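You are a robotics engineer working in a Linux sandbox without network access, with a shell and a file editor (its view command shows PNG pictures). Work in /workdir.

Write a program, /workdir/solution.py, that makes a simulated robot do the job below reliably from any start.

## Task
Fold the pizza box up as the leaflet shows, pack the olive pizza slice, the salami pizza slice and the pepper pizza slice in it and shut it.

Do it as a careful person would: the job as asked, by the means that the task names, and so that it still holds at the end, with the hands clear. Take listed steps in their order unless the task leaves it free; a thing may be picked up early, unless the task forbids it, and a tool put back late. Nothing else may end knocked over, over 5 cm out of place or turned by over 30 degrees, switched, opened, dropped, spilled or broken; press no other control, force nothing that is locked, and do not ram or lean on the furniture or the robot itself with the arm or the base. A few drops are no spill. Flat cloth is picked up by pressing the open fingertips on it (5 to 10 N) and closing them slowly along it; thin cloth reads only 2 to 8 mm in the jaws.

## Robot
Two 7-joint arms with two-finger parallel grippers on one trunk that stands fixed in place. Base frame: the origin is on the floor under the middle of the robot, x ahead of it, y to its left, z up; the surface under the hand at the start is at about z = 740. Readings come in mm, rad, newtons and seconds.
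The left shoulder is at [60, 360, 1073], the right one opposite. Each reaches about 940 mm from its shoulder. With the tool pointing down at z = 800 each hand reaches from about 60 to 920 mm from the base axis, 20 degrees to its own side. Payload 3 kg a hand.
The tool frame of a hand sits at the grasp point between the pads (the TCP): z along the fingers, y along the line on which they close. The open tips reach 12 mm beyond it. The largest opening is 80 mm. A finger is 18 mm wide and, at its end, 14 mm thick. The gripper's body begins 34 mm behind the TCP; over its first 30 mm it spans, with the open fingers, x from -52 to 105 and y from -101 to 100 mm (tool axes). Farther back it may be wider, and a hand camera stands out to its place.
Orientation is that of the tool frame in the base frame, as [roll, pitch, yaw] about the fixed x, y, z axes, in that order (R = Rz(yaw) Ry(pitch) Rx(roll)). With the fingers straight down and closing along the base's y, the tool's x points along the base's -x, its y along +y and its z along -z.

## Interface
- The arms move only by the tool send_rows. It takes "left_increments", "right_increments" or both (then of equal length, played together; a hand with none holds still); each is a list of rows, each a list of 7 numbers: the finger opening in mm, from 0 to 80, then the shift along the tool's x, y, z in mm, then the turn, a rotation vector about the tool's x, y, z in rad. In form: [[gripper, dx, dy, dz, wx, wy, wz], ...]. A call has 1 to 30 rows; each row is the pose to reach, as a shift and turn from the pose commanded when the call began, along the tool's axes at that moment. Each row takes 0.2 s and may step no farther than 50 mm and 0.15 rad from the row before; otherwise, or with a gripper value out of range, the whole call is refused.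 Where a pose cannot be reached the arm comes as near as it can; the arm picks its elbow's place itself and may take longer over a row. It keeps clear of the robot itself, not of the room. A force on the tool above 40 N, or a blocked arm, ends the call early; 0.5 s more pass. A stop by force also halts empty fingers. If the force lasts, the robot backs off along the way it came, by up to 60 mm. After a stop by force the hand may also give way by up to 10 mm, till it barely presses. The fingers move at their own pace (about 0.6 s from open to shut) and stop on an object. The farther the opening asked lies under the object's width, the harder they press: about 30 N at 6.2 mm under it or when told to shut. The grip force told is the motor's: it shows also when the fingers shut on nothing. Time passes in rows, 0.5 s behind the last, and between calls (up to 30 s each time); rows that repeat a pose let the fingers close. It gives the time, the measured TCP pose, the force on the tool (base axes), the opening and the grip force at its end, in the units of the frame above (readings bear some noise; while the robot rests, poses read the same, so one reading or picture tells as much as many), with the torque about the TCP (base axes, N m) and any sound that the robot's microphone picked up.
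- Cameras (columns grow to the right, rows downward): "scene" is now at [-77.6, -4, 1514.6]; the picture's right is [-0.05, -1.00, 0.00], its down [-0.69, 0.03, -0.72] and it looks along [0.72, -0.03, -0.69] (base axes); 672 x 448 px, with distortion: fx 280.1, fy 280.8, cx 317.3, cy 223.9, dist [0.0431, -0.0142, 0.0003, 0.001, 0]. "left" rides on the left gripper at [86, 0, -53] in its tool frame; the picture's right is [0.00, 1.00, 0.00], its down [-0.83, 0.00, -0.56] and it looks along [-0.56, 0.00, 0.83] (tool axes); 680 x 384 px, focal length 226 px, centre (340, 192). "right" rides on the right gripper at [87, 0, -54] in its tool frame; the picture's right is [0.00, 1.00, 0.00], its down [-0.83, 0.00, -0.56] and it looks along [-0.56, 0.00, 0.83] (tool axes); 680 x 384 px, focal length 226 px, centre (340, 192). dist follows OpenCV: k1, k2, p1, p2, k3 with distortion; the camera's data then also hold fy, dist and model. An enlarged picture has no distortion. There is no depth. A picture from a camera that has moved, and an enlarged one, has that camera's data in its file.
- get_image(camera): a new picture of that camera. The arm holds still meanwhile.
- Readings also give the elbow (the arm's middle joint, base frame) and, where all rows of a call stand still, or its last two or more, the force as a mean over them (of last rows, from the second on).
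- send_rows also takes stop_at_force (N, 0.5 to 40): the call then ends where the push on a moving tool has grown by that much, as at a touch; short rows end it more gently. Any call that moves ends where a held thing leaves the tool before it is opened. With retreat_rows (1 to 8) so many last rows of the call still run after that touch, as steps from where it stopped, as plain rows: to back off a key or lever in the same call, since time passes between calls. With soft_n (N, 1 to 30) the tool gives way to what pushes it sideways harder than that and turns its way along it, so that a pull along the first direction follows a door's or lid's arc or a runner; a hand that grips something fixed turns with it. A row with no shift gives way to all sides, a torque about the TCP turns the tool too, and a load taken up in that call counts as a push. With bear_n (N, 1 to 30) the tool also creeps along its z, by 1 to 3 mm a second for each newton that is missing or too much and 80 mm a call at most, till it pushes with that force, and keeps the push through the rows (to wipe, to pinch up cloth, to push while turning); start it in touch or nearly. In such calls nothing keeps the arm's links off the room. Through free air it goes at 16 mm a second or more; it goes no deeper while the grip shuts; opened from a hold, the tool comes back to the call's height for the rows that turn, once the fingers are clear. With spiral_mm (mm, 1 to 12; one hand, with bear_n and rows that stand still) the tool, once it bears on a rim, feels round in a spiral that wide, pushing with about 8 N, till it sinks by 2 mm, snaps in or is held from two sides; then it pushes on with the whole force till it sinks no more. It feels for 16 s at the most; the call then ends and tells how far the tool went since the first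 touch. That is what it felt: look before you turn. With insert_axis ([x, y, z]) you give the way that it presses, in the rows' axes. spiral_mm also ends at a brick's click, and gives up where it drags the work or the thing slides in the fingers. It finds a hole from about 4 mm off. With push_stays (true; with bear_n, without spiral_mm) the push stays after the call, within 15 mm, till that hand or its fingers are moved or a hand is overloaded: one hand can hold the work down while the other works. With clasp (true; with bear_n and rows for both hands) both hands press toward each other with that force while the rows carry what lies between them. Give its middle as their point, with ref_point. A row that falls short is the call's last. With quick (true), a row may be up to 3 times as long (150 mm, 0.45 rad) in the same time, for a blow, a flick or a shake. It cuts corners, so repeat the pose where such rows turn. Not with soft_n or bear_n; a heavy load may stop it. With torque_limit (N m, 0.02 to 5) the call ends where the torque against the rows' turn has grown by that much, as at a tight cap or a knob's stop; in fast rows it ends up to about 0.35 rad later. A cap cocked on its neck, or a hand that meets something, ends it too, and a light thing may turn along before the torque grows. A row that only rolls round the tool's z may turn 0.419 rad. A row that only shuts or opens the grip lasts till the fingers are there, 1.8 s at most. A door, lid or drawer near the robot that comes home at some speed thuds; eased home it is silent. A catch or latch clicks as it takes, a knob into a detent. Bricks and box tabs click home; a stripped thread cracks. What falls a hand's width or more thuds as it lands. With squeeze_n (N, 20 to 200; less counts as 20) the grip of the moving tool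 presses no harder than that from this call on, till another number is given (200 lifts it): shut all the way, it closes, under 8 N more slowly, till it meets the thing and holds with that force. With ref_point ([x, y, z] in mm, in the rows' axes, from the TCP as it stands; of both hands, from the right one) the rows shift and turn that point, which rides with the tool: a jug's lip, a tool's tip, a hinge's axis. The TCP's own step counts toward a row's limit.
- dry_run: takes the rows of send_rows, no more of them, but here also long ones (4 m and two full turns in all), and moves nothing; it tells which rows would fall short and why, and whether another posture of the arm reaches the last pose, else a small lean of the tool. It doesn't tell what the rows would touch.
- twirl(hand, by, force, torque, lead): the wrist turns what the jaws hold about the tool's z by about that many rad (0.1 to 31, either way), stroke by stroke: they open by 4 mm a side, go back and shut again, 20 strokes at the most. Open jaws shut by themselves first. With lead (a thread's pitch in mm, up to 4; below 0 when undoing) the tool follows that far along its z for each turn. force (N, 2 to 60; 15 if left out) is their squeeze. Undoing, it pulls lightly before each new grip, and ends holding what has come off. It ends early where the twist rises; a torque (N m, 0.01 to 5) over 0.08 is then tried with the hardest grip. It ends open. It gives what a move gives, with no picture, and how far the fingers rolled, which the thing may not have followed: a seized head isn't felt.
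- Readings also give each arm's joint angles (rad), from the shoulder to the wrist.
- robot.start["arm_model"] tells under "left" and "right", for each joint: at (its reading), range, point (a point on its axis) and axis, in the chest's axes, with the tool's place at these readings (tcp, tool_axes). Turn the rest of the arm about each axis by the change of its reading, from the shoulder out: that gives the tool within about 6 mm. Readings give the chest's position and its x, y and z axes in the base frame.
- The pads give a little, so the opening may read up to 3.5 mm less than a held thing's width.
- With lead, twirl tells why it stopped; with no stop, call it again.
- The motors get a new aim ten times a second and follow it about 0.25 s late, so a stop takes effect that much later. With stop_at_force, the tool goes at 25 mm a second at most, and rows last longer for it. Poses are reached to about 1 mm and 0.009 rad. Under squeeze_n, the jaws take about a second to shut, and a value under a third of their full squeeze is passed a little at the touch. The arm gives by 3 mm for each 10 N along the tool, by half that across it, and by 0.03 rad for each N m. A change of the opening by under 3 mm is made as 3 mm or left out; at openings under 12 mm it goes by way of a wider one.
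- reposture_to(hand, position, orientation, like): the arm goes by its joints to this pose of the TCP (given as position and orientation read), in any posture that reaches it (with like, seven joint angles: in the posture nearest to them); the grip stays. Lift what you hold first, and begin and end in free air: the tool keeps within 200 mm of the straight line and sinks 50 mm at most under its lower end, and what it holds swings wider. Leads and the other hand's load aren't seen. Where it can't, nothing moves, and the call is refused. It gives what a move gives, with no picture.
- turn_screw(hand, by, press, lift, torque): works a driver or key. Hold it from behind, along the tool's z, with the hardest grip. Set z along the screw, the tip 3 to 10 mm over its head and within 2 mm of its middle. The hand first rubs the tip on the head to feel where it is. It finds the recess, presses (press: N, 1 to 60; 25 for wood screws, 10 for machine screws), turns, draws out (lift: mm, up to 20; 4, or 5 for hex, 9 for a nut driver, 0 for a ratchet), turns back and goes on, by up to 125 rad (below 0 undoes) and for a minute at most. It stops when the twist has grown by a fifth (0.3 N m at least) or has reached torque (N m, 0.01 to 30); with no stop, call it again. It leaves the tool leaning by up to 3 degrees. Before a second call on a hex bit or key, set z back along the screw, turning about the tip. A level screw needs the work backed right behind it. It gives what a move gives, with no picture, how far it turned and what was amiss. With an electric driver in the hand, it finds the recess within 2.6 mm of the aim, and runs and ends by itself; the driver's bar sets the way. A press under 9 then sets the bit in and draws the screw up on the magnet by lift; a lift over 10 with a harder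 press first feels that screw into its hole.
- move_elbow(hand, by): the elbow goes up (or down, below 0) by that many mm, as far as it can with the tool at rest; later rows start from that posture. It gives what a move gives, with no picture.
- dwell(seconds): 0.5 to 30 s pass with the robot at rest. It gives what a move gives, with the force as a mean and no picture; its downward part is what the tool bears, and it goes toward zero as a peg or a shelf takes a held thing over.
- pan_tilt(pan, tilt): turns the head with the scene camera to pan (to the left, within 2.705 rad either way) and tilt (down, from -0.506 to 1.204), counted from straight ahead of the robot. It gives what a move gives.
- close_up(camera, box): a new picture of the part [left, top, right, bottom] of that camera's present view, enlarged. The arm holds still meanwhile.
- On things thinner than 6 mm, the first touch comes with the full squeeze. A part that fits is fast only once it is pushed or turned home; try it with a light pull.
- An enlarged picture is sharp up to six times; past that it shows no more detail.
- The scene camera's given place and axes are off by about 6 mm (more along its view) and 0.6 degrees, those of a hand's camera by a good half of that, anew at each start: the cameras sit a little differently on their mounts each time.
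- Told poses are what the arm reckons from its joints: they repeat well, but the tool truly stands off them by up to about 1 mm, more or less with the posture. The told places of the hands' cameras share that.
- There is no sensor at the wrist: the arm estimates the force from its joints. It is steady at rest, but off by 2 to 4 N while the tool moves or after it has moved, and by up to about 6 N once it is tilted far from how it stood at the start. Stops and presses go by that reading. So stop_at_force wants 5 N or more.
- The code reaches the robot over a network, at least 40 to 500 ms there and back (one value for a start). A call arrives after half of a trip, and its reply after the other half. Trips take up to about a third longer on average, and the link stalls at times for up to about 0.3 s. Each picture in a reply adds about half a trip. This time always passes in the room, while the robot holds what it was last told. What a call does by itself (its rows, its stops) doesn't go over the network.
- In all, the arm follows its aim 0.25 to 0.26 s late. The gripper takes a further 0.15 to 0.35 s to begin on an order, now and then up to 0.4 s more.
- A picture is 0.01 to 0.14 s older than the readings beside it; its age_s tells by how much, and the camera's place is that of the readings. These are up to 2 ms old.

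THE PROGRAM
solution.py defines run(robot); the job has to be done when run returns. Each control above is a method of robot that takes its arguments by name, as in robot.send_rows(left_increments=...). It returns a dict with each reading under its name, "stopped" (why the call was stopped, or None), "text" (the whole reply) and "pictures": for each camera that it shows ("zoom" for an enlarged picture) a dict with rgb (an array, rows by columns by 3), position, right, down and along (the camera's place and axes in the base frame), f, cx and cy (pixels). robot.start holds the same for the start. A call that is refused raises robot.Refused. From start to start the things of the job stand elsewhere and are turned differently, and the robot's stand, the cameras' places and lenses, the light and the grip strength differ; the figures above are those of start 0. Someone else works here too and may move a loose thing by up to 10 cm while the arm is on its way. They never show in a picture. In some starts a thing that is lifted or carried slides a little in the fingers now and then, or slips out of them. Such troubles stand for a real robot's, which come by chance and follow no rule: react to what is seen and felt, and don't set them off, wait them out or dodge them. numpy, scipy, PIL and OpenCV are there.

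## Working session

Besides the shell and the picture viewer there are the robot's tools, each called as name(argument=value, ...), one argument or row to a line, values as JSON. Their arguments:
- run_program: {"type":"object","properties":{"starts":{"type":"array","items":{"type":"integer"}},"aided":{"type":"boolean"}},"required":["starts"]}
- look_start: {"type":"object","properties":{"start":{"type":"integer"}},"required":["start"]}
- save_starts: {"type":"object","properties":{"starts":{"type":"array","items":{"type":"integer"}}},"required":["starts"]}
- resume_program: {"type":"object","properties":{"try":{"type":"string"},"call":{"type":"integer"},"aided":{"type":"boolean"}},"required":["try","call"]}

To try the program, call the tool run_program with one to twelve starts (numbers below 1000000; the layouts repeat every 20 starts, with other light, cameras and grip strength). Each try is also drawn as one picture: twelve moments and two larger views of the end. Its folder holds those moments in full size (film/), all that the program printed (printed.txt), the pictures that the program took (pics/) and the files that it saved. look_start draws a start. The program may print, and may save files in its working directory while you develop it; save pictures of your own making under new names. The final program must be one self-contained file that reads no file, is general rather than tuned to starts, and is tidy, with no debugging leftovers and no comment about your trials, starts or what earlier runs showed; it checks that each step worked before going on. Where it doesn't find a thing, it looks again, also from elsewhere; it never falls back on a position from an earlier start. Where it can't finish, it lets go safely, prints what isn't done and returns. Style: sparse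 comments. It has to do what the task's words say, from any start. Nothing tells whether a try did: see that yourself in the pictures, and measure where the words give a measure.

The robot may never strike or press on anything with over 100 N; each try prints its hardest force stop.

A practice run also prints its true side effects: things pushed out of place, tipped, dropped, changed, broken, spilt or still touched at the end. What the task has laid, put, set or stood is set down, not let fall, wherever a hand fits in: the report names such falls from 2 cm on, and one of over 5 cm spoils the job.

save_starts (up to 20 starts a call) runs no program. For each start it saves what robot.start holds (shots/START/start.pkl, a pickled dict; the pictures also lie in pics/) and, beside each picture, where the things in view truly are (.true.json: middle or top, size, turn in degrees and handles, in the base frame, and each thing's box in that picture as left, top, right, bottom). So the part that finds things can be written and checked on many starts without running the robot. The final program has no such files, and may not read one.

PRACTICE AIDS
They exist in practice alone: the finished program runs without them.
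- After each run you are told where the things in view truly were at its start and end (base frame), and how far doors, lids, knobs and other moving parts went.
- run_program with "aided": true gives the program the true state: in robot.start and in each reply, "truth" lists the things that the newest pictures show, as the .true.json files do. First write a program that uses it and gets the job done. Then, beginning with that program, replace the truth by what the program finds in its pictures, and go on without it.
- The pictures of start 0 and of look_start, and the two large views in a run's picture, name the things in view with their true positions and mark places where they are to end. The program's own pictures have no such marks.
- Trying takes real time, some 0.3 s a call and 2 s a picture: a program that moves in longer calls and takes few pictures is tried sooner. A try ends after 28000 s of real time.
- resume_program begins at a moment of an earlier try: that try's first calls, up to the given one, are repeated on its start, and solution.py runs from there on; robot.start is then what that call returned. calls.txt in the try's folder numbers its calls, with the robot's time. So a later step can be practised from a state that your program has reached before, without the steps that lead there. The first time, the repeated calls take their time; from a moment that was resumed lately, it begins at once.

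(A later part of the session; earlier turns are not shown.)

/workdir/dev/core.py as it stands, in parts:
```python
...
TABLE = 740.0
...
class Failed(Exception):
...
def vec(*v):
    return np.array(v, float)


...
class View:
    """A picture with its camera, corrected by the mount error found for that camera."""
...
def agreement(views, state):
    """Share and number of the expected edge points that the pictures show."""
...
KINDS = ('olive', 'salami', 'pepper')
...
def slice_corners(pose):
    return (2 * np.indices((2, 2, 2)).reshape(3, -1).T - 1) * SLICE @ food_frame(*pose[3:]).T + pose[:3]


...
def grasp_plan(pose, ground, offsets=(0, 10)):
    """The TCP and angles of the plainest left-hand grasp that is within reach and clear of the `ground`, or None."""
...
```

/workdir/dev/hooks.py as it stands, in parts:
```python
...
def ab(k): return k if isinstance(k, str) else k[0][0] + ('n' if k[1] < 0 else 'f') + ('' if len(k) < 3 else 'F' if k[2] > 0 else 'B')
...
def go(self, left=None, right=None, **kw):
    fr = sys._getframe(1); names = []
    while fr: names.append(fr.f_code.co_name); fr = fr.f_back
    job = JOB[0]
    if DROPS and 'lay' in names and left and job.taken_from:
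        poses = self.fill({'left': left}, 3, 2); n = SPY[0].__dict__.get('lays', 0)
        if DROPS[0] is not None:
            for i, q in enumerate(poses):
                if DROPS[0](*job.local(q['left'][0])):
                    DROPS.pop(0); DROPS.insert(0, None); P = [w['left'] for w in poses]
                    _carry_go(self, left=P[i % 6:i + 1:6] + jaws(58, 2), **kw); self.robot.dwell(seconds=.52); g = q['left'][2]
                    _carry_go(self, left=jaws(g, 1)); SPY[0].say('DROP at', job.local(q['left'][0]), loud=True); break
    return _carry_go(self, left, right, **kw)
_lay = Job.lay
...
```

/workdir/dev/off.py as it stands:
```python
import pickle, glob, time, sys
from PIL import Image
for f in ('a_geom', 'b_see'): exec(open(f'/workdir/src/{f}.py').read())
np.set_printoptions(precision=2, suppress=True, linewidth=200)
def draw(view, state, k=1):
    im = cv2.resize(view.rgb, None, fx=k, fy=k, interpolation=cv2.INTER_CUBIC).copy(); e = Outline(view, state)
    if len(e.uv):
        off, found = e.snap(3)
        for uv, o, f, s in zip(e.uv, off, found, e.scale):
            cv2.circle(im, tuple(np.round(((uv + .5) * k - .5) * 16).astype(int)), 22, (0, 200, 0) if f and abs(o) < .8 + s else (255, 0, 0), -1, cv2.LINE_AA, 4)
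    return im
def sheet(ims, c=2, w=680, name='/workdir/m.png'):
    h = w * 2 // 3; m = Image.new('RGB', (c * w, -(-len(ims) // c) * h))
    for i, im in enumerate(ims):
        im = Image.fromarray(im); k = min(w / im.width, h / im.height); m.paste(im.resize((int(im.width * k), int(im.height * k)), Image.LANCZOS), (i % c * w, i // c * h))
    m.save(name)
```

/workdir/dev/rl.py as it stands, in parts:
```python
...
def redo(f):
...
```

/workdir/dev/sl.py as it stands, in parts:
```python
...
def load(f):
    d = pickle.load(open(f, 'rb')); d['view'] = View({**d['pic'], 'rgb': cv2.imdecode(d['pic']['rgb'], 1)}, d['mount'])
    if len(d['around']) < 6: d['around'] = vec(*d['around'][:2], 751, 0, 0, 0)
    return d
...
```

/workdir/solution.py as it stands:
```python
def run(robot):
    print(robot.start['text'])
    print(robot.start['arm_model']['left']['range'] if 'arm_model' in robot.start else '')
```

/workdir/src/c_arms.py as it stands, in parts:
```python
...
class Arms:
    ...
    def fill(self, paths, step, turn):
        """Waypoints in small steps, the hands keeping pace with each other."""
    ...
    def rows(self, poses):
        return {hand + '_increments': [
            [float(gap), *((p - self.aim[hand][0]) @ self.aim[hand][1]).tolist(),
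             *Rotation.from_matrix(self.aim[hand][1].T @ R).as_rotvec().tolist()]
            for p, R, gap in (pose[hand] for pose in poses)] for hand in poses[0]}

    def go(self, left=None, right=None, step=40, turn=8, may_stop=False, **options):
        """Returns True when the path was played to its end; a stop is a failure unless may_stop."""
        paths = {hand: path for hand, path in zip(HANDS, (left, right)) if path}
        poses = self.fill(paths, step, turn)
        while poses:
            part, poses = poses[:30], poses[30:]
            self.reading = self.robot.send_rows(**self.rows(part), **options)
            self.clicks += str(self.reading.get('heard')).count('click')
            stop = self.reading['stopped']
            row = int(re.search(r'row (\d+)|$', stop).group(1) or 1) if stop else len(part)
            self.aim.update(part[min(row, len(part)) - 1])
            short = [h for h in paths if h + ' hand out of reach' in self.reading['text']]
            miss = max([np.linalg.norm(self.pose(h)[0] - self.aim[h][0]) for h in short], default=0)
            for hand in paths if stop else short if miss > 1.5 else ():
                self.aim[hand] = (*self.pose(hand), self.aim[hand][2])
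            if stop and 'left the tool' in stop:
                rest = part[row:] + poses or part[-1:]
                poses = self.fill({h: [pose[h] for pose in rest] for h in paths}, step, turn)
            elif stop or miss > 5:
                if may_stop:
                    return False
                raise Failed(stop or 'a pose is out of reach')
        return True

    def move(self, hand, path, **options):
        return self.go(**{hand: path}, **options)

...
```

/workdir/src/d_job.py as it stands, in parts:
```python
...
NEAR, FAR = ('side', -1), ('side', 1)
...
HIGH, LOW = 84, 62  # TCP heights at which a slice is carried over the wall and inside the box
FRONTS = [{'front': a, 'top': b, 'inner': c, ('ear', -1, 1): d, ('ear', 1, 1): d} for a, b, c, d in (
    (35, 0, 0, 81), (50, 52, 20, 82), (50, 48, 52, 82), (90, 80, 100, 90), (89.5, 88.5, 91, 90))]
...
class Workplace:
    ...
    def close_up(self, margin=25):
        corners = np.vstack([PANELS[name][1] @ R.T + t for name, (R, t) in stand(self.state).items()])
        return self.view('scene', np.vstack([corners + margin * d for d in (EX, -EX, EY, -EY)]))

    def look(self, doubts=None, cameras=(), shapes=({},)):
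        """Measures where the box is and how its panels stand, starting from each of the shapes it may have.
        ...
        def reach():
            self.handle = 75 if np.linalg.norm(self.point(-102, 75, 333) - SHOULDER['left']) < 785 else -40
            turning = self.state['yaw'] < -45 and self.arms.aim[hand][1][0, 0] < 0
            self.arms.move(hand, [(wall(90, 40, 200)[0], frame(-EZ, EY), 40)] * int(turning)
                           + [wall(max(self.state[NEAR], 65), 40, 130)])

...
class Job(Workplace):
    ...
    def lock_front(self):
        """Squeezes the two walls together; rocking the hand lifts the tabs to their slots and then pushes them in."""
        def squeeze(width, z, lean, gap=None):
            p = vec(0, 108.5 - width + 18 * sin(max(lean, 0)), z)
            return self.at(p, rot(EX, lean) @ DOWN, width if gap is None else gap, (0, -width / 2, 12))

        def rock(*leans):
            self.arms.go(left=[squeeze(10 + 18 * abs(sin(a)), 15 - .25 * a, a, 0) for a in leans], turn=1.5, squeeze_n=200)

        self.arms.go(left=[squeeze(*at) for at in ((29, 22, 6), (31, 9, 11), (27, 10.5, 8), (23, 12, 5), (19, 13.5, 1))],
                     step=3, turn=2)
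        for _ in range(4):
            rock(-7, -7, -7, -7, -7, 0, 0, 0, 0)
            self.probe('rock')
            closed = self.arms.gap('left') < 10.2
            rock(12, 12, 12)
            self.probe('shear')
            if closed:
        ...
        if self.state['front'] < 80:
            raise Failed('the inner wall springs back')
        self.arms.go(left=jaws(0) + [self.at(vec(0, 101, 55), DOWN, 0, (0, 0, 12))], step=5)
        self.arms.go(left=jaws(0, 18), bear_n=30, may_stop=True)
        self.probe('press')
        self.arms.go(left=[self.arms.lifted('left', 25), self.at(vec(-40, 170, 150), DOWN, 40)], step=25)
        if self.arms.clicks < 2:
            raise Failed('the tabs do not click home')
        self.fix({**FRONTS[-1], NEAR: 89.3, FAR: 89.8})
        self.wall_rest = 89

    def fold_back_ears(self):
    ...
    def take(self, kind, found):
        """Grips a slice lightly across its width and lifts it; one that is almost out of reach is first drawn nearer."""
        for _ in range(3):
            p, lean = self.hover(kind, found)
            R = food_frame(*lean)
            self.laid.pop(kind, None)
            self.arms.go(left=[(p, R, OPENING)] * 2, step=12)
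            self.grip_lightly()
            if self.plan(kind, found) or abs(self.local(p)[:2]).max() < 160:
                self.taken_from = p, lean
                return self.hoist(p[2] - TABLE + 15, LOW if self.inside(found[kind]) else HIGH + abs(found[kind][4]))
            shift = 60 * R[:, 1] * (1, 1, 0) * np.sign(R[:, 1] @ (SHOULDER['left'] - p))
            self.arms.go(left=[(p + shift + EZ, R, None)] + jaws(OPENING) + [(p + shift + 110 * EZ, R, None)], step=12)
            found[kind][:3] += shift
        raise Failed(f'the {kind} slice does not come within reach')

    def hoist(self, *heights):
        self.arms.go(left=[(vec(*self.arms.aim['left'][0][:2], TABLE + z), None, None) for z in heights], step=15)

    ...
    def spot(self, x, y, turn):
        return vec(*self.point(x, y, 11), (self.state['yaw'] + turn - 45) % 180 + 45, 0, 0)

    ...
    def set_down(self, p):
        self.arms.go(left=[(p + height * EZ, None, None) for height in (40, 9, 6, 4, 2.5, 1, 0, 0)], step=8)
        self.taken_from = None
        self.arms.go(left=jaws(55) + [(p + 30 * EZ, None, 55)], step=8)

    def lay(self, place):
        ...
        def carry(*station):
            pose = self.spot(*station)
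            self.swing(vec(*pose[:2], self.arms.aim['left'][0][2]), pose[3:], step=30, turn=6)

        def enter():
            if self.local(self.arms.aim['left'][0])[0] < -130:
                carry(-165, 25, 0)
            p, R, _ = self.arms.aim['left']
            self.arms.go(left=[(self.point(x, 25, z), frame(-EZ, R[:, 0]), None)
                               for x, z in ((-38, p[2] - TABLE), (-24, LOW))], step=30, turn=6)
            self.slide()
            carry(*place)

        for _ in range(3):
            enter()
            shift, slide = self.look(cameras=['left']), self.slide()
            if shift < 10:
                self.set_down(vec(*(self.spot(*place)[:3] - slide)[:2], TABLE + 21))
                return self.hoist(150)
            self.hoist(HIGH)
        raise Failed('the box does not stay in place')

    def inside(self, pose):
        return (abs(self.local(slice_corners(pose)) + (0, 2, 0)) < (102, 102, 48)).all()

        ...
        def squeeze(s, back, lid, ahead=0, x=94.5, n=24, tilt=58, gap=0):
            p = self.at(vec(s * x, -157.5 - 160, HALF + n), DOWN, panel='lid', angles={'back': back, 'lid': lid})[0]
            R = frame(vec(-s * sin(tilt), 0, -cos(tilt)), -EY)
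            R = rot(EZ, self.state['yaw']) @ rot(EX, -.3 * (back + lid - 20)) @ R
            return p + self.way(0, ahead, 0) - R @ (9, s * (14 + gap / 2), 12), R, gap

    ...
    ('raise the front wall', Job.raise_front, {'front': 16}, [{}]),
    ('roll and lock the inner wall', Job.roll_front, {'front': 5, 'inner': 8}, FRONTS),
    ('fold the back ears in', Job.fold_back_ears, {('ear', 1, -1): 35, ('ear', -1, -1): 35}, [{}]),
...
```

```bash
cd /workdir && grep -h -B1 "OOR" runs/0[4-8]*/log.txt | grep -v '^--' | cut -c1-190 | paste - - | awk '!s[$4 $12 $13 $14 $15 $16 $17 $18 $19 $20]++' | cut -c1-260 | head -20; grep -h "approached as far" runs/*/printed.txt | sort | uniq -c | sort -rn | head -12 | cut -c1-260; ls shots | head -30
```

```text
[19]   mv [('r', 15, ([752.9, -43.7, 905.6]), ([0.4, 1. , 0.5]), 74.3, 0.2)] 633.3	[19]    ! right hand OOR: row 13 (row 13: the arm is stretched; short by 4.0 mm and 0.017 rad)
[21]   mv [('r', 9, ([752.5, -43.8, 910.3]), ([0.7, 1.2, 0.1]), 80.0, 0.1)] 635.7	[21]    ! right hand OOR: row 4 (row 4: the arm is stretched; short by 8.0 mm and 0.0 rad)
[23]   mv [('r', 9, ([752.4, -44.2, 914.4]), ([0.5, 0.6, 0.3]), 80.0, 0.2)] 637.9	[23]    ! right hand OOR: row 4 (row 4: the arm is stretched; short by 8.0 mm and 0.0 rad)
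[25]   mv [('r', 9, ([752.6, -44.6, 917.7]), ([0.5, 0.9, 0.2]), 80.0, 0.2)] 640.0	[25]    ! right hand OOR: row 4 (row 4: the arm is stretched; short by 8.0 mm and 0.0 rad)
[28]   mv [('l', 5, ([ 598.4, -240.6,  827.8]), ([ 1.2, -0.5,  1.8]), 44.8, 1.7)] 448.7	[28]    ! left hand OOR: row 4 (row 4: the arm is stretched; short by 22.0 mm and 0.017 rad)
[38]   mv [('l', 16, ([ 699.4, -122.3,  962.8]), ([-0.4,  0. , -0.7]), 40.4, 0.1)] 473.6	[38]    ! left hand OOR: row 14 (row 14: the arm is stretched; short by 38.0 mm and 0.087 rad)
[40]   mv [('l', 9, ([ 697.2, -121.4,  974.8]), ([ 0. ,  0.1, -0.2]), 62.4, 0.1)] 476.1	[40]    ! left hand OOR: row 5 (row 5: the arm is stretched; short by 12.0 mm and 0.0 rad)
[41]   mv [('l', 3, ([ 695.3, -120.9,  996.4]), ([-0.1, -1.2,  0.4]), 62.4, 0.0)] 477.2	[41]    ! left hand OOR: row 1 (row 1: the arm is stretched; short by 12.0 mm and 0.0 rad)
[46]   mv [('l', 16, ([ 698.7, -122.6,  962.9]), ([0. , 0.1, 0.2]), 40.4, 0.1)] 490.2	[46]    ! left hand OOR: row 14 (row 14: the arm is stretched; short by 38.0 mm and 0.087 rad)
[48]   mv [('l', 9, ([ 698. , -120.9,  975. ]), ([-0.3, -0.7, -0.7]), 62.4, 0.0)] 492.8	[48]    ! left hand OOR: row 5 (row 5: the arm is stretched; short by 12.0 mm and 0.0 rad)
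[49]   mv [('l', 3, ([ 695.9, -120.6,  984.8]), ([ 0.3, -1. , -1.8]), 62.4, 0.1)] 493.7	[49]    ! left hand OOR: row 1 (row 1: the arm is stretched; short by 23.0 mm and 0.0 rad)
[54]   mv [('l', 16, ([ 699.2, -121.7,  962.7]), ([-0.4, -0.6,  1.9]), 40.4, 0.0)] 506.8	[54]    ! left hand OOR: row 14 (row 14: the arm is stretched; short by 38.0 mm and 0.087 rad)
[56]   mv [('l', 9, ([ 697.9, -120. ,  987.3]), ([-1.3, -0.9,  0. ]), 62.4, 0.0)] 509.3	[56]    ! left hand OOR: row 6 (row 6: the arm is stretched; short by 12.0 mm and 0.0 rad)
[57]   mv [('l', 3, ([ 696.3, -118.9,  997.6]), ([ 0.6, -0.9,  0.1]), 62.4, 0.0)] 510.2	[57]    ! left hand OOR: row 1 (row 1: the arm is stretched; short by 23.0 mm and 0.0 rad)
[62]   mv [('l', 16, ([ 698.9, -122.5,  963. ]), ([ 0. ,  0.6, -1. ]), 40.4, 0.1)] 523.3	[62]    ! left hand OOR: row 14 (row 14: the arm is stretched; short by 38.0 mm and 0.087 rad)
[64]   mv [('l', 9, ([ 697.9, -121.1,  974.9]), ([-0.2, -0.2, -1.2]), 62.4, 0.1)] 525.8	[64]    ! left hand OOR: row 5 (row 5: the arm is stretched; short by 12.0 mm and 0.0 rad)
[65]   mv [('l', 3, ([ 695.9, -120.4,  984.9]), ([-1.3, -1. , -0.7]), 62.4, 0.1)] 526.7	[65]    ! left hand OOR: row 1 (row 1: the arm is stretched; short by 23.0 mm and 0.0 rad)
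[70]   mv [('l', 16, ([ 699. , -121.2,  963.6]), ([-1.1, -0.9,  0.6]), 40.4, 0.1)] 539.7	[70]    ! left hand OOR: row 14 (row 14: the arm is stretched; short by 38.0 mm and 0.087 rad)
[72]   mv [('l', 9, ([ 698.1, -121.4,  975.4]), ([-0.2, -1.2,  0.5]), 62.4, 0.2)] 542.0	[72]    ! left hand OOR: row 5 (row 5: the arm is stretched; short by 12.0 mm and 0.0 rad)
[73]   mv [('l', 3, ([ 696.6, -119.5,  985.5]), ([-0.5,  0. ,  0.9]), 62.4, 0.0)] 542.9	[73]    ! left hand OOR: row 1 (row 1: the arm is stretched; short by 23.0 mm and 0.0 rad)
      2    ! left hand out of reach, approached as far as the arm can: row 9 (row 9: the arm would meet the other arm; short by 5.0 mm and 0.0 rad)
      1 left hand out of reach, approached as far as the arm can: row 1 (row 1: the arm can't take that pose from this posture; short by 0.0 mm and 0.052 rad)
      1    ! right hand out of reach, approached as far as the arm can: row 7 (row 7: the arm is stretched; short by 5.0 mm and 0.0 rad)
      1    ! right hand out of reach, approached as far as the arm can: row 5 (row 5: the arm is stretched; short by 26.0 mm and 0.0 rad)
      1    ! right hand out of reach, approached as far as the arm can: row 13 (row 13: the arm would meet the robot's body; short by 16.0 mm and 0.122 rad)
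      1    ! right hand out of reach, approached as far as the arm can: row 11 (row 11: the arm is stretched; short by 13.0 mm and 0.017 rad)
      1    ! right hand out of reach, approached as far as the arm can: row 1 (row 1: the arm would meet the robot's body; short by 9.0 mm and 0.017 rad)
      1    ! right hand out of reach, approached as far as the arm can: row 1 (row 1: the arm would meet the robot's body; short by 38.0 mm and 0.07 rad)
      1    ! right hand out of reach, approached as far as the arm can: row 1 (row 1: the arm would meet the robot's body; short by 37.0 mm and 0.035 rad)
      1    ! left hand out of reach, approached as far as the arm can: row 9 (row 9: the arm is stretched; short by 12.0 mm and 0.0 rad)
      1    ! left hand out of reach, approached as far as the arm can: row 4 (row 4: the arm is stretched; short by 12.0 mm and 0.0 rad)
      1    ! left hand out of reach, approached as far as the arm can: row 2 (row 2: joint 2, 7 at its end (1 is at the shoulder); short by 5.0 mm and 0.052 rad)
0
1
10
11
12
13
14
15
16
17
18
19
2
3
4
5
6
7
8
9
```

```bash
cd /workdir && python3 dev/build.py final && cat > /tmp/tl.py <<'E'
import sys, json, glob; sys.path.insert(0,'/workdir/dev')
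from core import *
for n in range(20):
    T={}
    for f in glob.glob(f'/workdir/shots/{n}/**/*.true.json', recursive=True):
        d=json.load(open(f)); d = d if isinstance(d,list) else d.get('things', d.get('truth'))
        for t in d: T[t['name']]=t
    out=[]
    for k in KINDS:
        t=T.get(k+' pizza slice')
        if not t: out.append('-'); continue
        pose=vec(*t['centre'][:2], 751, t['yaw'],0,0)
        g=lambda P: TABLE+7+0*P[:,0]
        p=grasp_plan(pose,g)
        out.append(f"{k[0]}({pose[0]:.0f},{pose[1]:.0f}) "+(f"lean={p[1].round(0)} off={np.linalg.norm(p[0][:2]-pose[:2]):.0f}" if p else 'DRAW'))
    print(n,*out,sep='  ')
E
python3 /tmp/tl.py; cat dev/ev.py | head -40
```

```text
0  o(666,205) lean=[77.  0.  0.] off=0  s(748,191) lean=[80.  0.  0.] off=0  p(831,177) lean=[83.  0.  0.] off=0
1  o(859,281) lean=[123.  -5.   0.] off=0  s(791,232) lean=[126.   0.   0.] off=0  p(723,183) lean=[129.   0.   0.] off=0
2  o(870,467) lean=[146. -10.   0.] off=0  s(826,395) lean=[149.   0.   0.] off=0  p(782,323) lean=[152.   0.   0.] off=0
3  o(768,314) lean=[67.  0.  0.] off=0  s(689,342) lean=[70.  0.  0.] off=0  p(610,371) lean=[73.  0.  0.] off=0
4  o(778,302) lean=[183.   0.   0.] off=0  s(769,385) lean=[186.   0.   0.] off=0  p(760,469) lean=[189.   0.   0.] off=0
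5  o(787,383) lean=[223.   0.   0.] off=0  s(848,325) lean=[46.  0.  0.] off=0  p(908,267) DRAW
6  o(685,318) lean=[177.   0.   0.] off=0  s(684,234) lean=[180.   0.   0.] off=0  p(684,150) lean=[183.   0.   0.] off=0
7  o(881,267) lean=[119. -20.   0.] off=0  s(810,222) lean=[122.   0.   0.] off=0  p(739,177) lean=[125.   0.   0.] off=0
8  o(824,225) lean=[82.  0.  0.] off=0  s(740,232) lean=[85.  0.  0.] off=0  p(656,240) lean=[88.  0.  0.] off=0
9  o(806,185) lean=[94.  0.  0.] off=0  s(723,176) lean=[97.  0.  0.] off=0  p(639,166) lean=[100.   0.   0.] off=0
10  o(707,477) lean=[167.   0.   0.] off=0  s(692,395) lean=[170.   0.   0.] off=0  p(677,312) lean=[173.   0.   0.] off=0
11  o(753,215) lean=[73.  0.  0.] off=0  s(671,234) lean=[76.  0.  0.] off=0  p(589,254) lean=[79.  0.  0.] off=0
12  o(778,232) lean=[103.   0.   0.] off=0  s(697,208) lean=[106.   0.   0.] off=0  p(616,185) lean=[109.   0.   0.] off=0
13  o(647,225) lean=[82.  0.  0.] off=0  s(731,218) lean=[85.  0.  0.] off=0  p(814,210) lean=[88.  0.  0.] off=0
14  o(616,348) lean=[81.  0.  0.] off=0  s(700,339) lean=[84.  0.  0.] off=0  p(783,331) lean=[87.  0.  0.] off=0
15  o(870,259) lean=[64.  8. -5.] off=0  s(792,292) lean=[67.  0.  0.] off=0  p(715,324) lean=[70.  0.  0.] off=0
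16  o(699,365) lean=[51.  0.  0.] off=0  s(768,316) lean=[54.  0.  0.] off=0  p(836,267) lean=[57.  0.  0.] off=0
17  o(743,392) lean=[218.   0.   0.] off=0  s(798,329) lean=[221.   0.   0.] off=0  p(853,265) lean=[224.  -2.   0.] off=0
18  o(841,194) lean=[99. -5.  0.] off=0  s(759,176) lean=[102.   0.   0.] off=0  p(677,158) lean=[105.   0.   0.] off=0
19  o(773,328) lean=[120.   0.   0.] off=0  s(703,282) lean=[123.   0.   0.] off=0  p(633,235) lean=[126.   0.   0.] off=0
# usage: ev.py run-prefix...  -> replay all looks, list the poor ones
import sys; args = sys.argv[1:]; sys.argv = ['x']; __name__ = 'm'
exec(open('/workdir/dev/rl.py').read())
from multiprocessing import Pool
def one(f):
    t0 = time.process_time(); d, w, ok, e, views, ang = redo(f)
    worst = {ab(k): f'{a:.0f}/{b:.0f}' for k, (a, b) in ang.items() if abs(a - b) > (4 if k in ('back', 'lid') else 5 if k == 'flap' else 8)}
    return f[14:], ok, e, w.share, worst, time.process_time() - t0, [a - b for k, (a, b) in ang.items() if k == 'flap' and b > 80 and 'flap' in (d['doubts'] or {})]
fs = sorted(f for a in args for f in glob.glob(f'/workdir/runs/{a}*/look*.pkl'))
import types; sys.modules['m'] = types.ModuleType('m'); sys.modules['m'].one = one
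with Pool(2) as p: res = p.map(one, fs)
for f, ok, e, share, worst, t, _ in res:
    if not ok or share < .78 or worst or e is not None and abs(e - (1.5, -.5, 0)).max() > 3: print(f, ok, e, round(share, 2), worst)
E = np.array([r[2] for r in res if r[2] is not None]); print(len(res), E.mean(0), E.std(0), np.percentile([r[3] for r in res], (0, 5, 25, 50)) * 100, np.mean([r[5] for r in res]), vec(*sum([r[6] for r in res], [])))
```

```bash
cd /workdir && cat dev/rl.py && cat > /tmp/gate.py <<'E'
import sys, json, glob, pickle, re; sys.path.insert(0,'/workdir/dev')
from core import *
from PIL import Image
for run in sorted(glob.glob('/workdir/runs/08[3457]*')):
    for line in open(run+'/log.txt'):
        m=re.match(r'\[\d+\] L(\d+) lay ',line)
        if not m: continue
        d=pickle.load(open(f'{run}/look{int(m[1]):03d}.pkl','rb'))
        c,pic,mount,bl=d['views'][1]
        files=sorted(glob.glob(run+'/pics/*_left.json'))
        i=[j for j,f in enumerate(files) if np.allclose(json.load(open(f))['position'],pic['position'],atol=.3)][0]
        p=json.load(open(files[i-1])); p['rgb']=np.array(Image.open(files[i-1][:-4]+'png').convert('RGB'))
        v=View(p,mount)
        s=d['before']; r=[agreement([v],s)]
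        for dx,dy,da in ((0,-12,0),(0,-25,0),(0,-60,-8),(25,0,0),(-30,-40,-10)):
            r.append(agreement([v],{**s,'x':s['x']+dx,'y':s['y']+dy,'yaw':s['yaw']+da}))
        print(run[-14:],m[1],p['position'],' '.join(f'{a:.2f}/{n}' for a,n in r))
E
python3 /tmp/gate.py
```

```text
# usage: rl.py run look[,look..] [t]  -> redo looks offline and draw them (t: draw the truth's angles)
import sys, glob
src = ''.join(open(f).read() for f in sorted(glob.glob('/workdir/src/*.py')))
exec(open('/workdir/dev/off.py').read()); exec(src)
exec(open('/workdir/dev/hooks.py').read().split('class Spy')[0])
np.set_printoptions(precision=1)
def redo(f):
    d = pickle.load(open(f, 'rb')); V = [(c, View({**p, 'rgb': cv2.imdecode(p['rgb'], 1)}, m, b)) for c, p, m, b in d['views']]
    w = Job.__new__(Job); w.state = dict(d['before']); it = iter(V + V * 3); w.holder = d['holder']; used = []
    w.fixed = d.get('fixed', set())
    if 'fixed' not in d and w.state['front'] > 80 and 'front' not in (d['doubts'] or {}): w.fix({**FRONTS[-1], NEAR: 89.3, FAR: 89.8, ('ear', 1, 1): 90, ('ear', -1, 1): 90})
    if 'fixed' not in d and w.state['back'] > 15: w.fix({('ear', 1, -1): 90, ('ear', -1, -1): 89.5})
    def nxt(*a, **k): v = next(it)[1]; used.append(v); return v
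    w.view = w.close_up = nxt
    cams = []
    for c, _ in V[1:]:
        if c == 'scene': break
        cams.append(c)
    try: w.look(d['doubts'], cams, **d.get('kw', {})); ok = True
    except Failed: ok = False
    s, T = w.state, d['truth']; t = T.get('pizza box')
    e = vec(s['x'] - t['centre'][0], s['y'] - t['centre'][1], (s['yaw'] - t['yaw']) % 360 - 180) if t else None
    return d, w, ok, e, used[-1 - len(cams):], {k: (s[k], T[TN[k]]['now']) for k in NAMES[1:] if TN[k] in T}
if __name__ == '__main__':
    run = sorted(glob.glob('/workdir/runs/*'))[-1] if sys.argv[1] == '-' else glob.glob(f'/workdir/runs/{sys.argv[1]}*')[0]; ims = []
    for k in sys.argv[2].split(','):
        d, w, ok, e, views, ang = redo(f'{run}/look{int(k):03d}.pkl')
        print(k, ok, e, round(w.share, 2), ' '.join(f'{ab(k)}={a:.0f}/{b:.0f}' for k, (a, b) in ang.items() if max(abs(a), abs(b)) > 3))
        s = dict(w.state)
        if 't' in sys.argv[3:]:
            s.update({k: b for k, (a, b) in ang.items()})
            if e is not None: s.update(x=s['x'] - e[0], y=s['y'] - e[1], yaw=s['yaw'] - e[2])
        ims += [v.rgb if 'r' in sys.argv[3:] else draw(v, s, 2) for v in views]
    sheet(ims, min(len(ims), 2), 760)
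/083_start9808 2 [683.7, 63.7, 855.6] 0.50/112 0.42/83 0.29/60 0.23/48 0.36/79 0.27/50
/083_start9808 4 [683.8, 63.8, 855.4] 0.44/83 0.35/70 0.26/54 0.25/51 0.29/54 0.37/70
/083_start9808 6 [683.9, 63.8, 854.9] 0.48/96 0.42/84 0.30/61 0.27/57 0.32/63 0.35/65
s/084_start312 2 [683.2, 64.0, 855.5] 0.20/32 0.17/33 0.17/34 0.27/56 0.20/32 0.19/34
s/084_start312 3 [682.4, 3.3, 855.5] 0.43/70 0.27/53 0.27/54 0.22/45 0.24/39 0.19/36
s/084_start312 7 [680.5, 63.7, 855.3] 0.52/85 0.32/62 0.28/56 0.30/60 0.40/63 0.29/52
s/084_start312 11 [679.0, 63.6, 855.1] 0.54/87 0.28/54 0.28/55 0.30/62 0.42/66 0.25/45
s/085_start413 34 [681.3, 63.0, 855.9] 0.50/83 0.36/69 0.26/52 0.27/56 0.30/49 0.27/50
s/085_start413 36 [681.9, 62.7, 855.2] 0.48/80 0.38/73 0.28/58 0.29/60 0.35/55 0.25/46
s/085_start413 40 [680.7, 62.5, 855.2] 0.56/93 0.39/74 0.32/64 0.27/56 0.35/56 0.26/47
s/085_start415 32 [680.3, 65.4, 855.2] 0.49/117 0.40/82 0.27/58 0.21/45 0.42/96 0.25/49
s/085_start415 36 [678.0, 65.8, 855.8] 0.59/139 0.41/85 0.28/59 0.26/54 0.42/98 0.31/59
s/085_start415 38 [679.2, 65.7, 855.4] 0.51/122 0.41/86 0.27/56 0.30/62 0.45/104 0.33/64Traceback (most recent call last):
  File "/tmp/gate.py", line 5, in <module>
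    for line in open(run+'/log.txt'):
                ~~~~^^^^^^^^^^^^^^^^
FileNotFoundError: [Errno 2] No such file or directory: '/workdir/runs/087_start14212/log.txt'
```

```bash
cd /workdir && cat > /tmp/gate.py <<'E'
import sys, json, glob, pickle, re; sys.path.insert(0,'/workdir/dev')
from core import *
for run in sorted(glob.glob('/workdir/runs/08[345]*')+glob.glob('/workdir/runs/082*')[:3]):
    for line in open(run+'/log.txt'):
        m=re.match(r'\[\d+\] L(\d+) lay ',line)
        if not m: continue
        d=pickle.load(open(f'{run}/look{int(m[1]):03d}.pkl','rb'))
        c,p,mount,bl=d['views'][0]
        v=View({**p,'rgb':cv2.imdecode(p['rgb'],1)},mount,bl)
        s=d['before']; r=[agreement([v],s)]
        for dx,dy,da in ((0,-12,0),(0,-25,0),(0,-60,-8),(25,0,0),(-30,-40,-10)):
            r.append(agreement([v],{**s,'x':s['x']+dx,'y':s['y']+dy,'yaw':s['yaw']+da}))
        print(run[-10:],m[1],' '.join(f'{a:.2f}' for a,n in r), r[0][1])
E
python3 /tmp/gate.py
```

```text
_start9808 2 0.87 0.29 0.29 0.23 0.48 0.26 265
_start9808 4 0.87 0.30 0.30 0.22 0.43 0.26 245
_start9808 6 0.88 0.31 0.29 0.26 0.50 0.27 297
4_start312 2 0.25 0.22 0.21 0.30 0.18 0.21 77
4_start312 3 0.82 0.24 0.29 0.24 0.34 0.20 246
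4_start312 7 0.86 0.26 0.25 0.23 0.44 0.27 244
4_start312 11 0.86 0.26 0.23 0.23 0.48 0.26 309
5_start413 34 0.80 0.28 0.25 0.20 0.36 0.23 242
5_start413 36 0.85 0.27 0.26 0.21 0.39 0.24 242
5_start413 40 0.85 0.28 0.26 0.22 0.46 0.25 290
5_start415 32 0.85 0.26 0.24 0.24 0.44 0.24 272
5_start415 36 0.75 0.24 0.25 0.24 0.43 0.26 224
5_start415 38 0.88 0.28 0.27 0.23 0.46 0.24 310
```

```bash
cd /workdir && python3 - <<'E'
import re
def sub(path, old, new):
    s = open(path).read(); assert s.count(old) == 1, (path, old, s.count(old)); open(path, 'w').write(s.replace(old, new))

s = open('src/c_arms.py').read()
old = s[s.index('        """Returns True when the path was played'):s.index('    def move(self')]
new = '''        """Goes on after rows that fall a little short; any other stop is a failure unless may_stop."""
        paths = {hand: path for hand, path in zip(HANDS, (left, right)) if path}
        poses, shortfalls = self.fill(paths, step, turn), 0
        while poses:
            part, poses = poses[:30], poses[30:]
            self.reading = self.robot.send_rows(**self.rows(part), **options)
            self.clicks += str(self.reading.get('heard')).count('click')
            stop = self.reading['stopped']
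            short = dict(re.findall(r'(left|right) hand out of reach(.*)', self.reading['text']))
            cause = stop or ''.join(short.values())
            row = int(re.search(r'row (\\d+)|$', cause).group(1) or 1) if cause else len(part)
            self.aim.update(part[min(row, len(part)) - 1])
            miss = max([np.linalg.norm(self.pose(h)[0] - self.aim[h][0]) for h in short], default=0)
            shortfalls += bool(short)
            for hand in paths if stop else short:
                self.aim[hand] = (*self.pose(hand), self.aim[hand][2])
            if stop and 'left the tool' not in stop or miss > 5 or shortfalls > 12:
                if may_stop:
                    return
                raise Failed(stop or 'a pose is out of reach')
            rest = part[row:] + poses or part[-1:] * bool(stop)
            if cause and rest:
                poses = self.fill({h: [pose[h] for pose in rest] for h in paths}, step, turn)

'''
sub('src/c_arms.py', old, new)
sub('src/c_arms.py', '        return self.go(**{hand: path}, **options)', '        self.go(**{hand: path}, **options)')

sub('src/d_job.py', '''                self.taken_from = p, lean
                return self.hoist(p[2] - TABLE + 15, LOW if self.inside(found[kind]) else HIGH + abs(found[kind][4]))
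''', '''                self.taken_from = p, lean
                # After a leaning grasp, one end hangs lower once the hand is upright.
                dip = max(((slice_corners(found[kind]) - p) @ R[:, 2]).max() - 15.5, 0)
                height = LOW if self.inside(found[kind]) else HIGH + dip + abs(found[kind][4])
                return self.hoist(p[2] - TABLE + 15, height)
''')
sub('src/d_job.py', '''            self.slide()
            carry(*place)

        for _ in range(3):
            enter()
            shift, slide = self.look(cameras=['left']), self.slide()
            if shift < 10:
                self.set_down(vec(*(self.spot(*place)[:3] - slide)[:2], TABLE + 21))
                return self.hoist(150)
            self.hoist(HIGH)
''', '''            self.slide()
            return agreement([self.close_up()], self.state)[0] > .62 or self.look(cameras=['left']) < 10

        for _ in range(3):
            if enter():
                carry(*place)
                shift, slide = self.look(cameras=['left']), self.slide()
                if shift < 10:
                    self.set_down(vec(*(self.spot(*place)[:3] - slide)[:2], TABLE + 21))
                    return self.hoist(150)
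            self.hoist(HIGH + 35)
''')
sub('src/d_job.py', '''        self.arms.go(left=[squeeze(*at) for at in ((29, 22, 6)''', '''        self.wall_rest = 89
        self.arms.go(left=[squeeze(*at) for at in ((29, 22, 6)''')
sub('src/d_job.py', '''FAR: 89.8})
        self.wall_rest = 89
''', '''FAR: 89.8})
''')
sub('src/d_job.py', "{'front': 5, 'inner': 8}, FRONTS)", "{'front': 5, 'inner': 8, NEAR: 16, FAR: 3}, FRONTS)")
E
grep -n "arms.go(\|arms.move(" src/d_job.py | grep "if \|return\| = self.arms" ; cat > /tmp/re.py <<'E'
import sys; sys.argv=['x']; __name__='m'
exec(open('/workdir/dev/rl.py').read())
for k, near in ((13,59),(13,89),(15,50)):
    f=f'/workdir/runs/090_start28505/look{k:03d}.pkl'; d=pickle.load(open(f,'rb'))
    d['doubts']={**d['doubts'],NEAR:16,FAR:3}; d['before'][NEAR]=near; pickle.dump(d,open('/tmp/l.pkl','wb'))
    t0=time.process_time(); d,w,ok,e,views,ang=redo('/tmp/l.pkl')
    print(k,near,ok,e,round(w.share,2),' '.join(f'{ab(k)}={a:.0f}/{b:.0f}' for k,(a,b) in ang.items() if max(abs(a),abs(b))>3), {ab(k):round(w.state[k]) for k in ('front','top','inner',FAR)}, time.process_time()-t0)
E
python3 /tmp/re.py
```

```text
Traceback (most recent call last):
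  File "/tmp/re.py", line 2, in <module>
    exec(open('/workdir/dev/rl.py').read())
  File "<string>", line 2, in <module>
  File "/tmp/re.py", line 2, in <module>
    exec(open('/workdir/dev/rl.py').read())
  File "<string>", line 3, in <module>
```

```bash
cd /workdir && mv /tmp/re.py /tmp/redo1.py && rm -rf /tmp/__pycache__ && python3 /tmp/redo1.py
```

```text
13 59 True [ 1.4 -1.1 -0. ] 0.86 sn=89/89 efB=-14/-14 {'front': 87, 'top': 81, 'inner': 109, 'sf': 90} 39.454724567
13 89 True [ 1.2 -0.9 -0. ] 0.86 sn=89/89 efB=-13/-14 {'front': 89, 'top': 80, 'inner': 109, 'sf': 89} 34.14250822900001
15 50 True [ 1.7 -1.6 -0.1] 0.86 sn=88/89 efB=-13/-14 {'front': 87, 'top': 90, 'inner': 99, 'sf': 90} 26.119572734000002
```

```bash
cd /workdir && sed -i 's/return _carry_go(self, left, right, \*\*kw)/return _carry_go(self, left, right, **kw)/' dev/hooks.py && python3 dev/build.py ":+" 1
```

```text
(no output)
```

run_program(
  starts=[28505,30707],
  aided=true,
)

```text
start 28505: the program ran to its end; ended at 635 s after 290 calls; force stops 0; side effects: none; picture: runs/092_start28505/film.png
truly, at the start (base frame, mm): pizza box middle [653.0, 34.0, 741.0], turned -174.0 degrees; olive pizza slice middle [787.0, 383.0, 753.0], turned -137.0 degrees; pizza box inside top [654.0, 33.0, 743.0], turned -174.0 degrees; salami pizza slice middle [848.0, 325.0, 753.0], turned -134.0 degrees; pepper pizza slice middle [908.0, 267.0, 753.0], turned -131.0 degrees; pizza box back wall middle [667.0, -97.0, 741.0], turned to -0.0 degrees (shut 90.0, open 0.0); pizza box right back ear middle [541.0, -110.0, 741.0], turned to 0.0 degrees (shut 90.0, open 0.0); pizza box lid middle [680.0, -223.0, 741.0], turned to 0.0 degrees (shut 90.0, open 0.0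); pizza box right lid wing middle [564.0, -239.0, 741.0], turned to 0.0 degrees (shut 90.0, open 0.0); pizza box left back ear middle [793.0, -84.0, 741.0], turned to 0.0 degrees (shut 90.0, open 0.0); pizza box right side middle [527.0, 21.0, 741.0], turned to 0.0 degrees (shut 90.0, open 0.0); pizza box left lid wing middle [797.0, -215.0, 741.0], turned to 0.0 degrees (shut 90.0, open 0.0); pizza box right front ear middle [513.0, 153.0, 741.0], turned to -0.0 degrees (shut 90.0, open 0.0); pizza box left side middle [780.0, 48.0, 741.0], turned to 0.0 degrees (shut 90.0, open 0.0); pizza box lid flap middle [693.0, -345.0, 741.0], turned to 0.0 degrees (shut 90.0, open 0.0); pizza box inner wall middle [634.0, 223.0, 741.0], turned to 0.0 degrees (shut 90.0, open 0.0)
truly, at the end (base frame, mm): pizza box middle [691.0, -43.0, 741.0], turned 90.0 degrees; olive pizza slice middle [635.0, -44.0, 752.0], turned 90.0 degrees; pizza box inside top [690.0, -43.0, 743.0], turned 90.0 degrees; salami pizza slice middle [727.0, -84.0, 752.0], turned 0.0 degrees; pepper pizza slice middle [727.0, -3.0, 752.0], turned 1.0 degrees; pizza box right back ear middle [588.0, 29.0, 767.0], turned to 90.0 degrees (shut 90.0, open 0.0)
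truly, parts that move: pizza box back wall turns from 90 (shut) to 0 (open) degrees: -0 at the start, -4 to 90.4 on the way, 90.4 at the end; pizza box right back ear turns from 90 (shut) to 0 (open) degrees: 0 at the start, 0 to 151.1 on the way, 90 at the end; pizza box lid turns from 90 (shut) to 0 (open) degrees: 0 at the start, -2.2 to 89.8 on the way, 89.8 at the end; pizza box right lid wing turns from 90 (shut) to 0 (open) degrees: 0 at the start, 0 to 94.8 on the way, 87.8 at the end; pizza box left back ear turns from 90 (shut) to 0 (open) degrees: 0 at the start, -33 to 151.6 on the way, 90 at the end; pizza box right side turns from 90 (shut) to 0 (open) degrees: 0 at the start, 0 to 90.1 on the way, 89.2 at the end; pizza box left lid wing turns from 90 (shut) to 0 (open) degrees: 0 at the start, 0 to 94.1 on the way, 87.8 at the end; pizza box right front ear turns from 90 (shut) to 0 (open) degrees: -0 at the start, -0.9 to 145.8 on the way, 89.6 at the end
L13 lock_front d=(1.3,-1.5,0.1) tilt=0 ok=0.90 moved=0 inner=119/97
== shut t=635 n=290

start 30707: the program ran to its end; ended at 704 s after 347 calls; force stops 0; side effects: none; picture: runs/092_start30707/film.png
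truly, at the start (base frame, mm): pizza box middle [659.0, -110.0, 741.0], turned -162.0 degrees; olive pizza slice middle [881.0, 267.0, 753.0], turned 119.0 degrees; pizza box inside top [659.0, -112.0, 743.0], turned -162.0 degrees; salami pizza slice middle [810.0, 222.0, 753.0], turned 122.0 degrees; pepper pizza slice middle [739.0, 177.0, 753.0], turned 125.0 degrees; pizza box back wall middle [700.0, -236.0, 741.0], turned to -0.0 degrees (shut 90.0, open 0.0); pizza box right back ear middle [580.0, -275.0, 741.0], turned to 0.0 degrees (shut 90.0, open 0.0); pizza box right side middle [538.0, -150.0, 741.0], turned to 0.0 degrees (shut 90.0, open 0.0); pizza box left back ear middle [821.0, -195.0, 741.0], turned to 0.0 degrees (shut 90.0, open 0.0); pizza box lid middle [740.0, -356.0, 741.0], turned to 0.0 degrees (shut 90.0, open 0.0); pizza box left side middle [779.0, -70.0, 741.0], turned to 0.0 degrees (shut 90.0, open 0.0); pizza box right lid wing middle [630.0, -397.0, 741.0], turned to 0.0 degrees (shut 90.0, open 0.0); pizza box left lid wing middle [853.0, -323.0, 741.0], turned to 0.0 degrees (shut 90.0, open 0.0); pizza box front wall middle [617.0, 15.0, 741.0], turned to -0.0 degrees (shut 90.0, open 0.0); pizza box inner wall middle [599.0, 70.0, 741.0], turned to 0.0 degrees (shut 90.0, open 0.0); pizza box right front ear middle [496.0, -25.0, 741.0], turned to -0.0 degrees (shut 90.0, open 0.0)
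truly, at the end (base frame, mm): pizza box middle [694.0, -43.0, 741.0], turned 90.0 degrees; olive pizza slice middle [638.0, -36.0, 752.0], turned 90.0 degrees; salami pizza slice middle [726.0, -85.0, 752.0], turned 180.0 degrees; pepper pizza slice middle [728.0, -4.0, 752.0], turned 180.0 degrees; pizza box right back ear middle [592.0, 31.0, 767.0], turned to 90.0 degrees (shut 90.0, open 0.0); tea towel middle [382.0, 700.0, 853.0], its own corners [[496.0, 867.0, 851.0], [491.0, 865.0, 853.0], [493.0, 858.0, 854.0], [492.0, 853.0, 856.0]], 26% lying open
truly, parts that move: pizza box back wall turns from 90 (shut) to 0 (open) degrees: -0 at the start, -3.7 to 90.5 on the way, 90.5 at the end; pizza box right back ear turns from 90 (shut) to 0 (open) degrees: 0 at the start, 0 to 151.1 on the way, 90 at the end; pizza box right side turns from 90 (shut) to 0 (open) degrees: 0 at the start, 0 to 89.6 on the way, 89.2 at the end; pizza box left back ear turns from 90 (shut) to 0 (open) degrees: 0 at the start, -32.7 to 151.4 on the way, 90 at the end; pizza box lid turns from 90 (shut) to 0 (open) degrees: 0 at the start, -2 to 89.7 on the way, 89.7 at the end; pizza box left side turns from 90 (shut) to 0 (open) degrees: 0 at the start, 0 to 149.9 on the way, 89.2 at the end; pizza box right lid wing turns from 90 (shut) to 0 (open) degrees: 0 at the start, 0 to 93.9 on the way, 87.8 at the end; pizza box left lid wing turns from 90 (shut) to 0 (open) degrees: 0 at the start, 0 to 94.4 on the way, 87.8 at the end
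pack: the slice is not between the fingers
FAIL1 n=248 ([659.0, -43.0, 741.0], 90.0, 0) [('o', ([ -7., -59.,  12.]), 90.0, 0), ('s', ([40., 30., 12.]), -180.0, 0), ('p', ([-224.,   79.,   13.]), 125.0, 0)]
pack: a slice has slipped out of the fingers
FAIL2 n=285 ([659.0, -43.0, 741.0], 90.0, 0) [('o', ([ -7., -59.,  12.]), 90.0, 0), ('s', ([40., 30., 12.]), -180.0, 0), ('p', ([-40.,  29.,  12.]), 180.0, 0)]
== shut t=704 n=347
```

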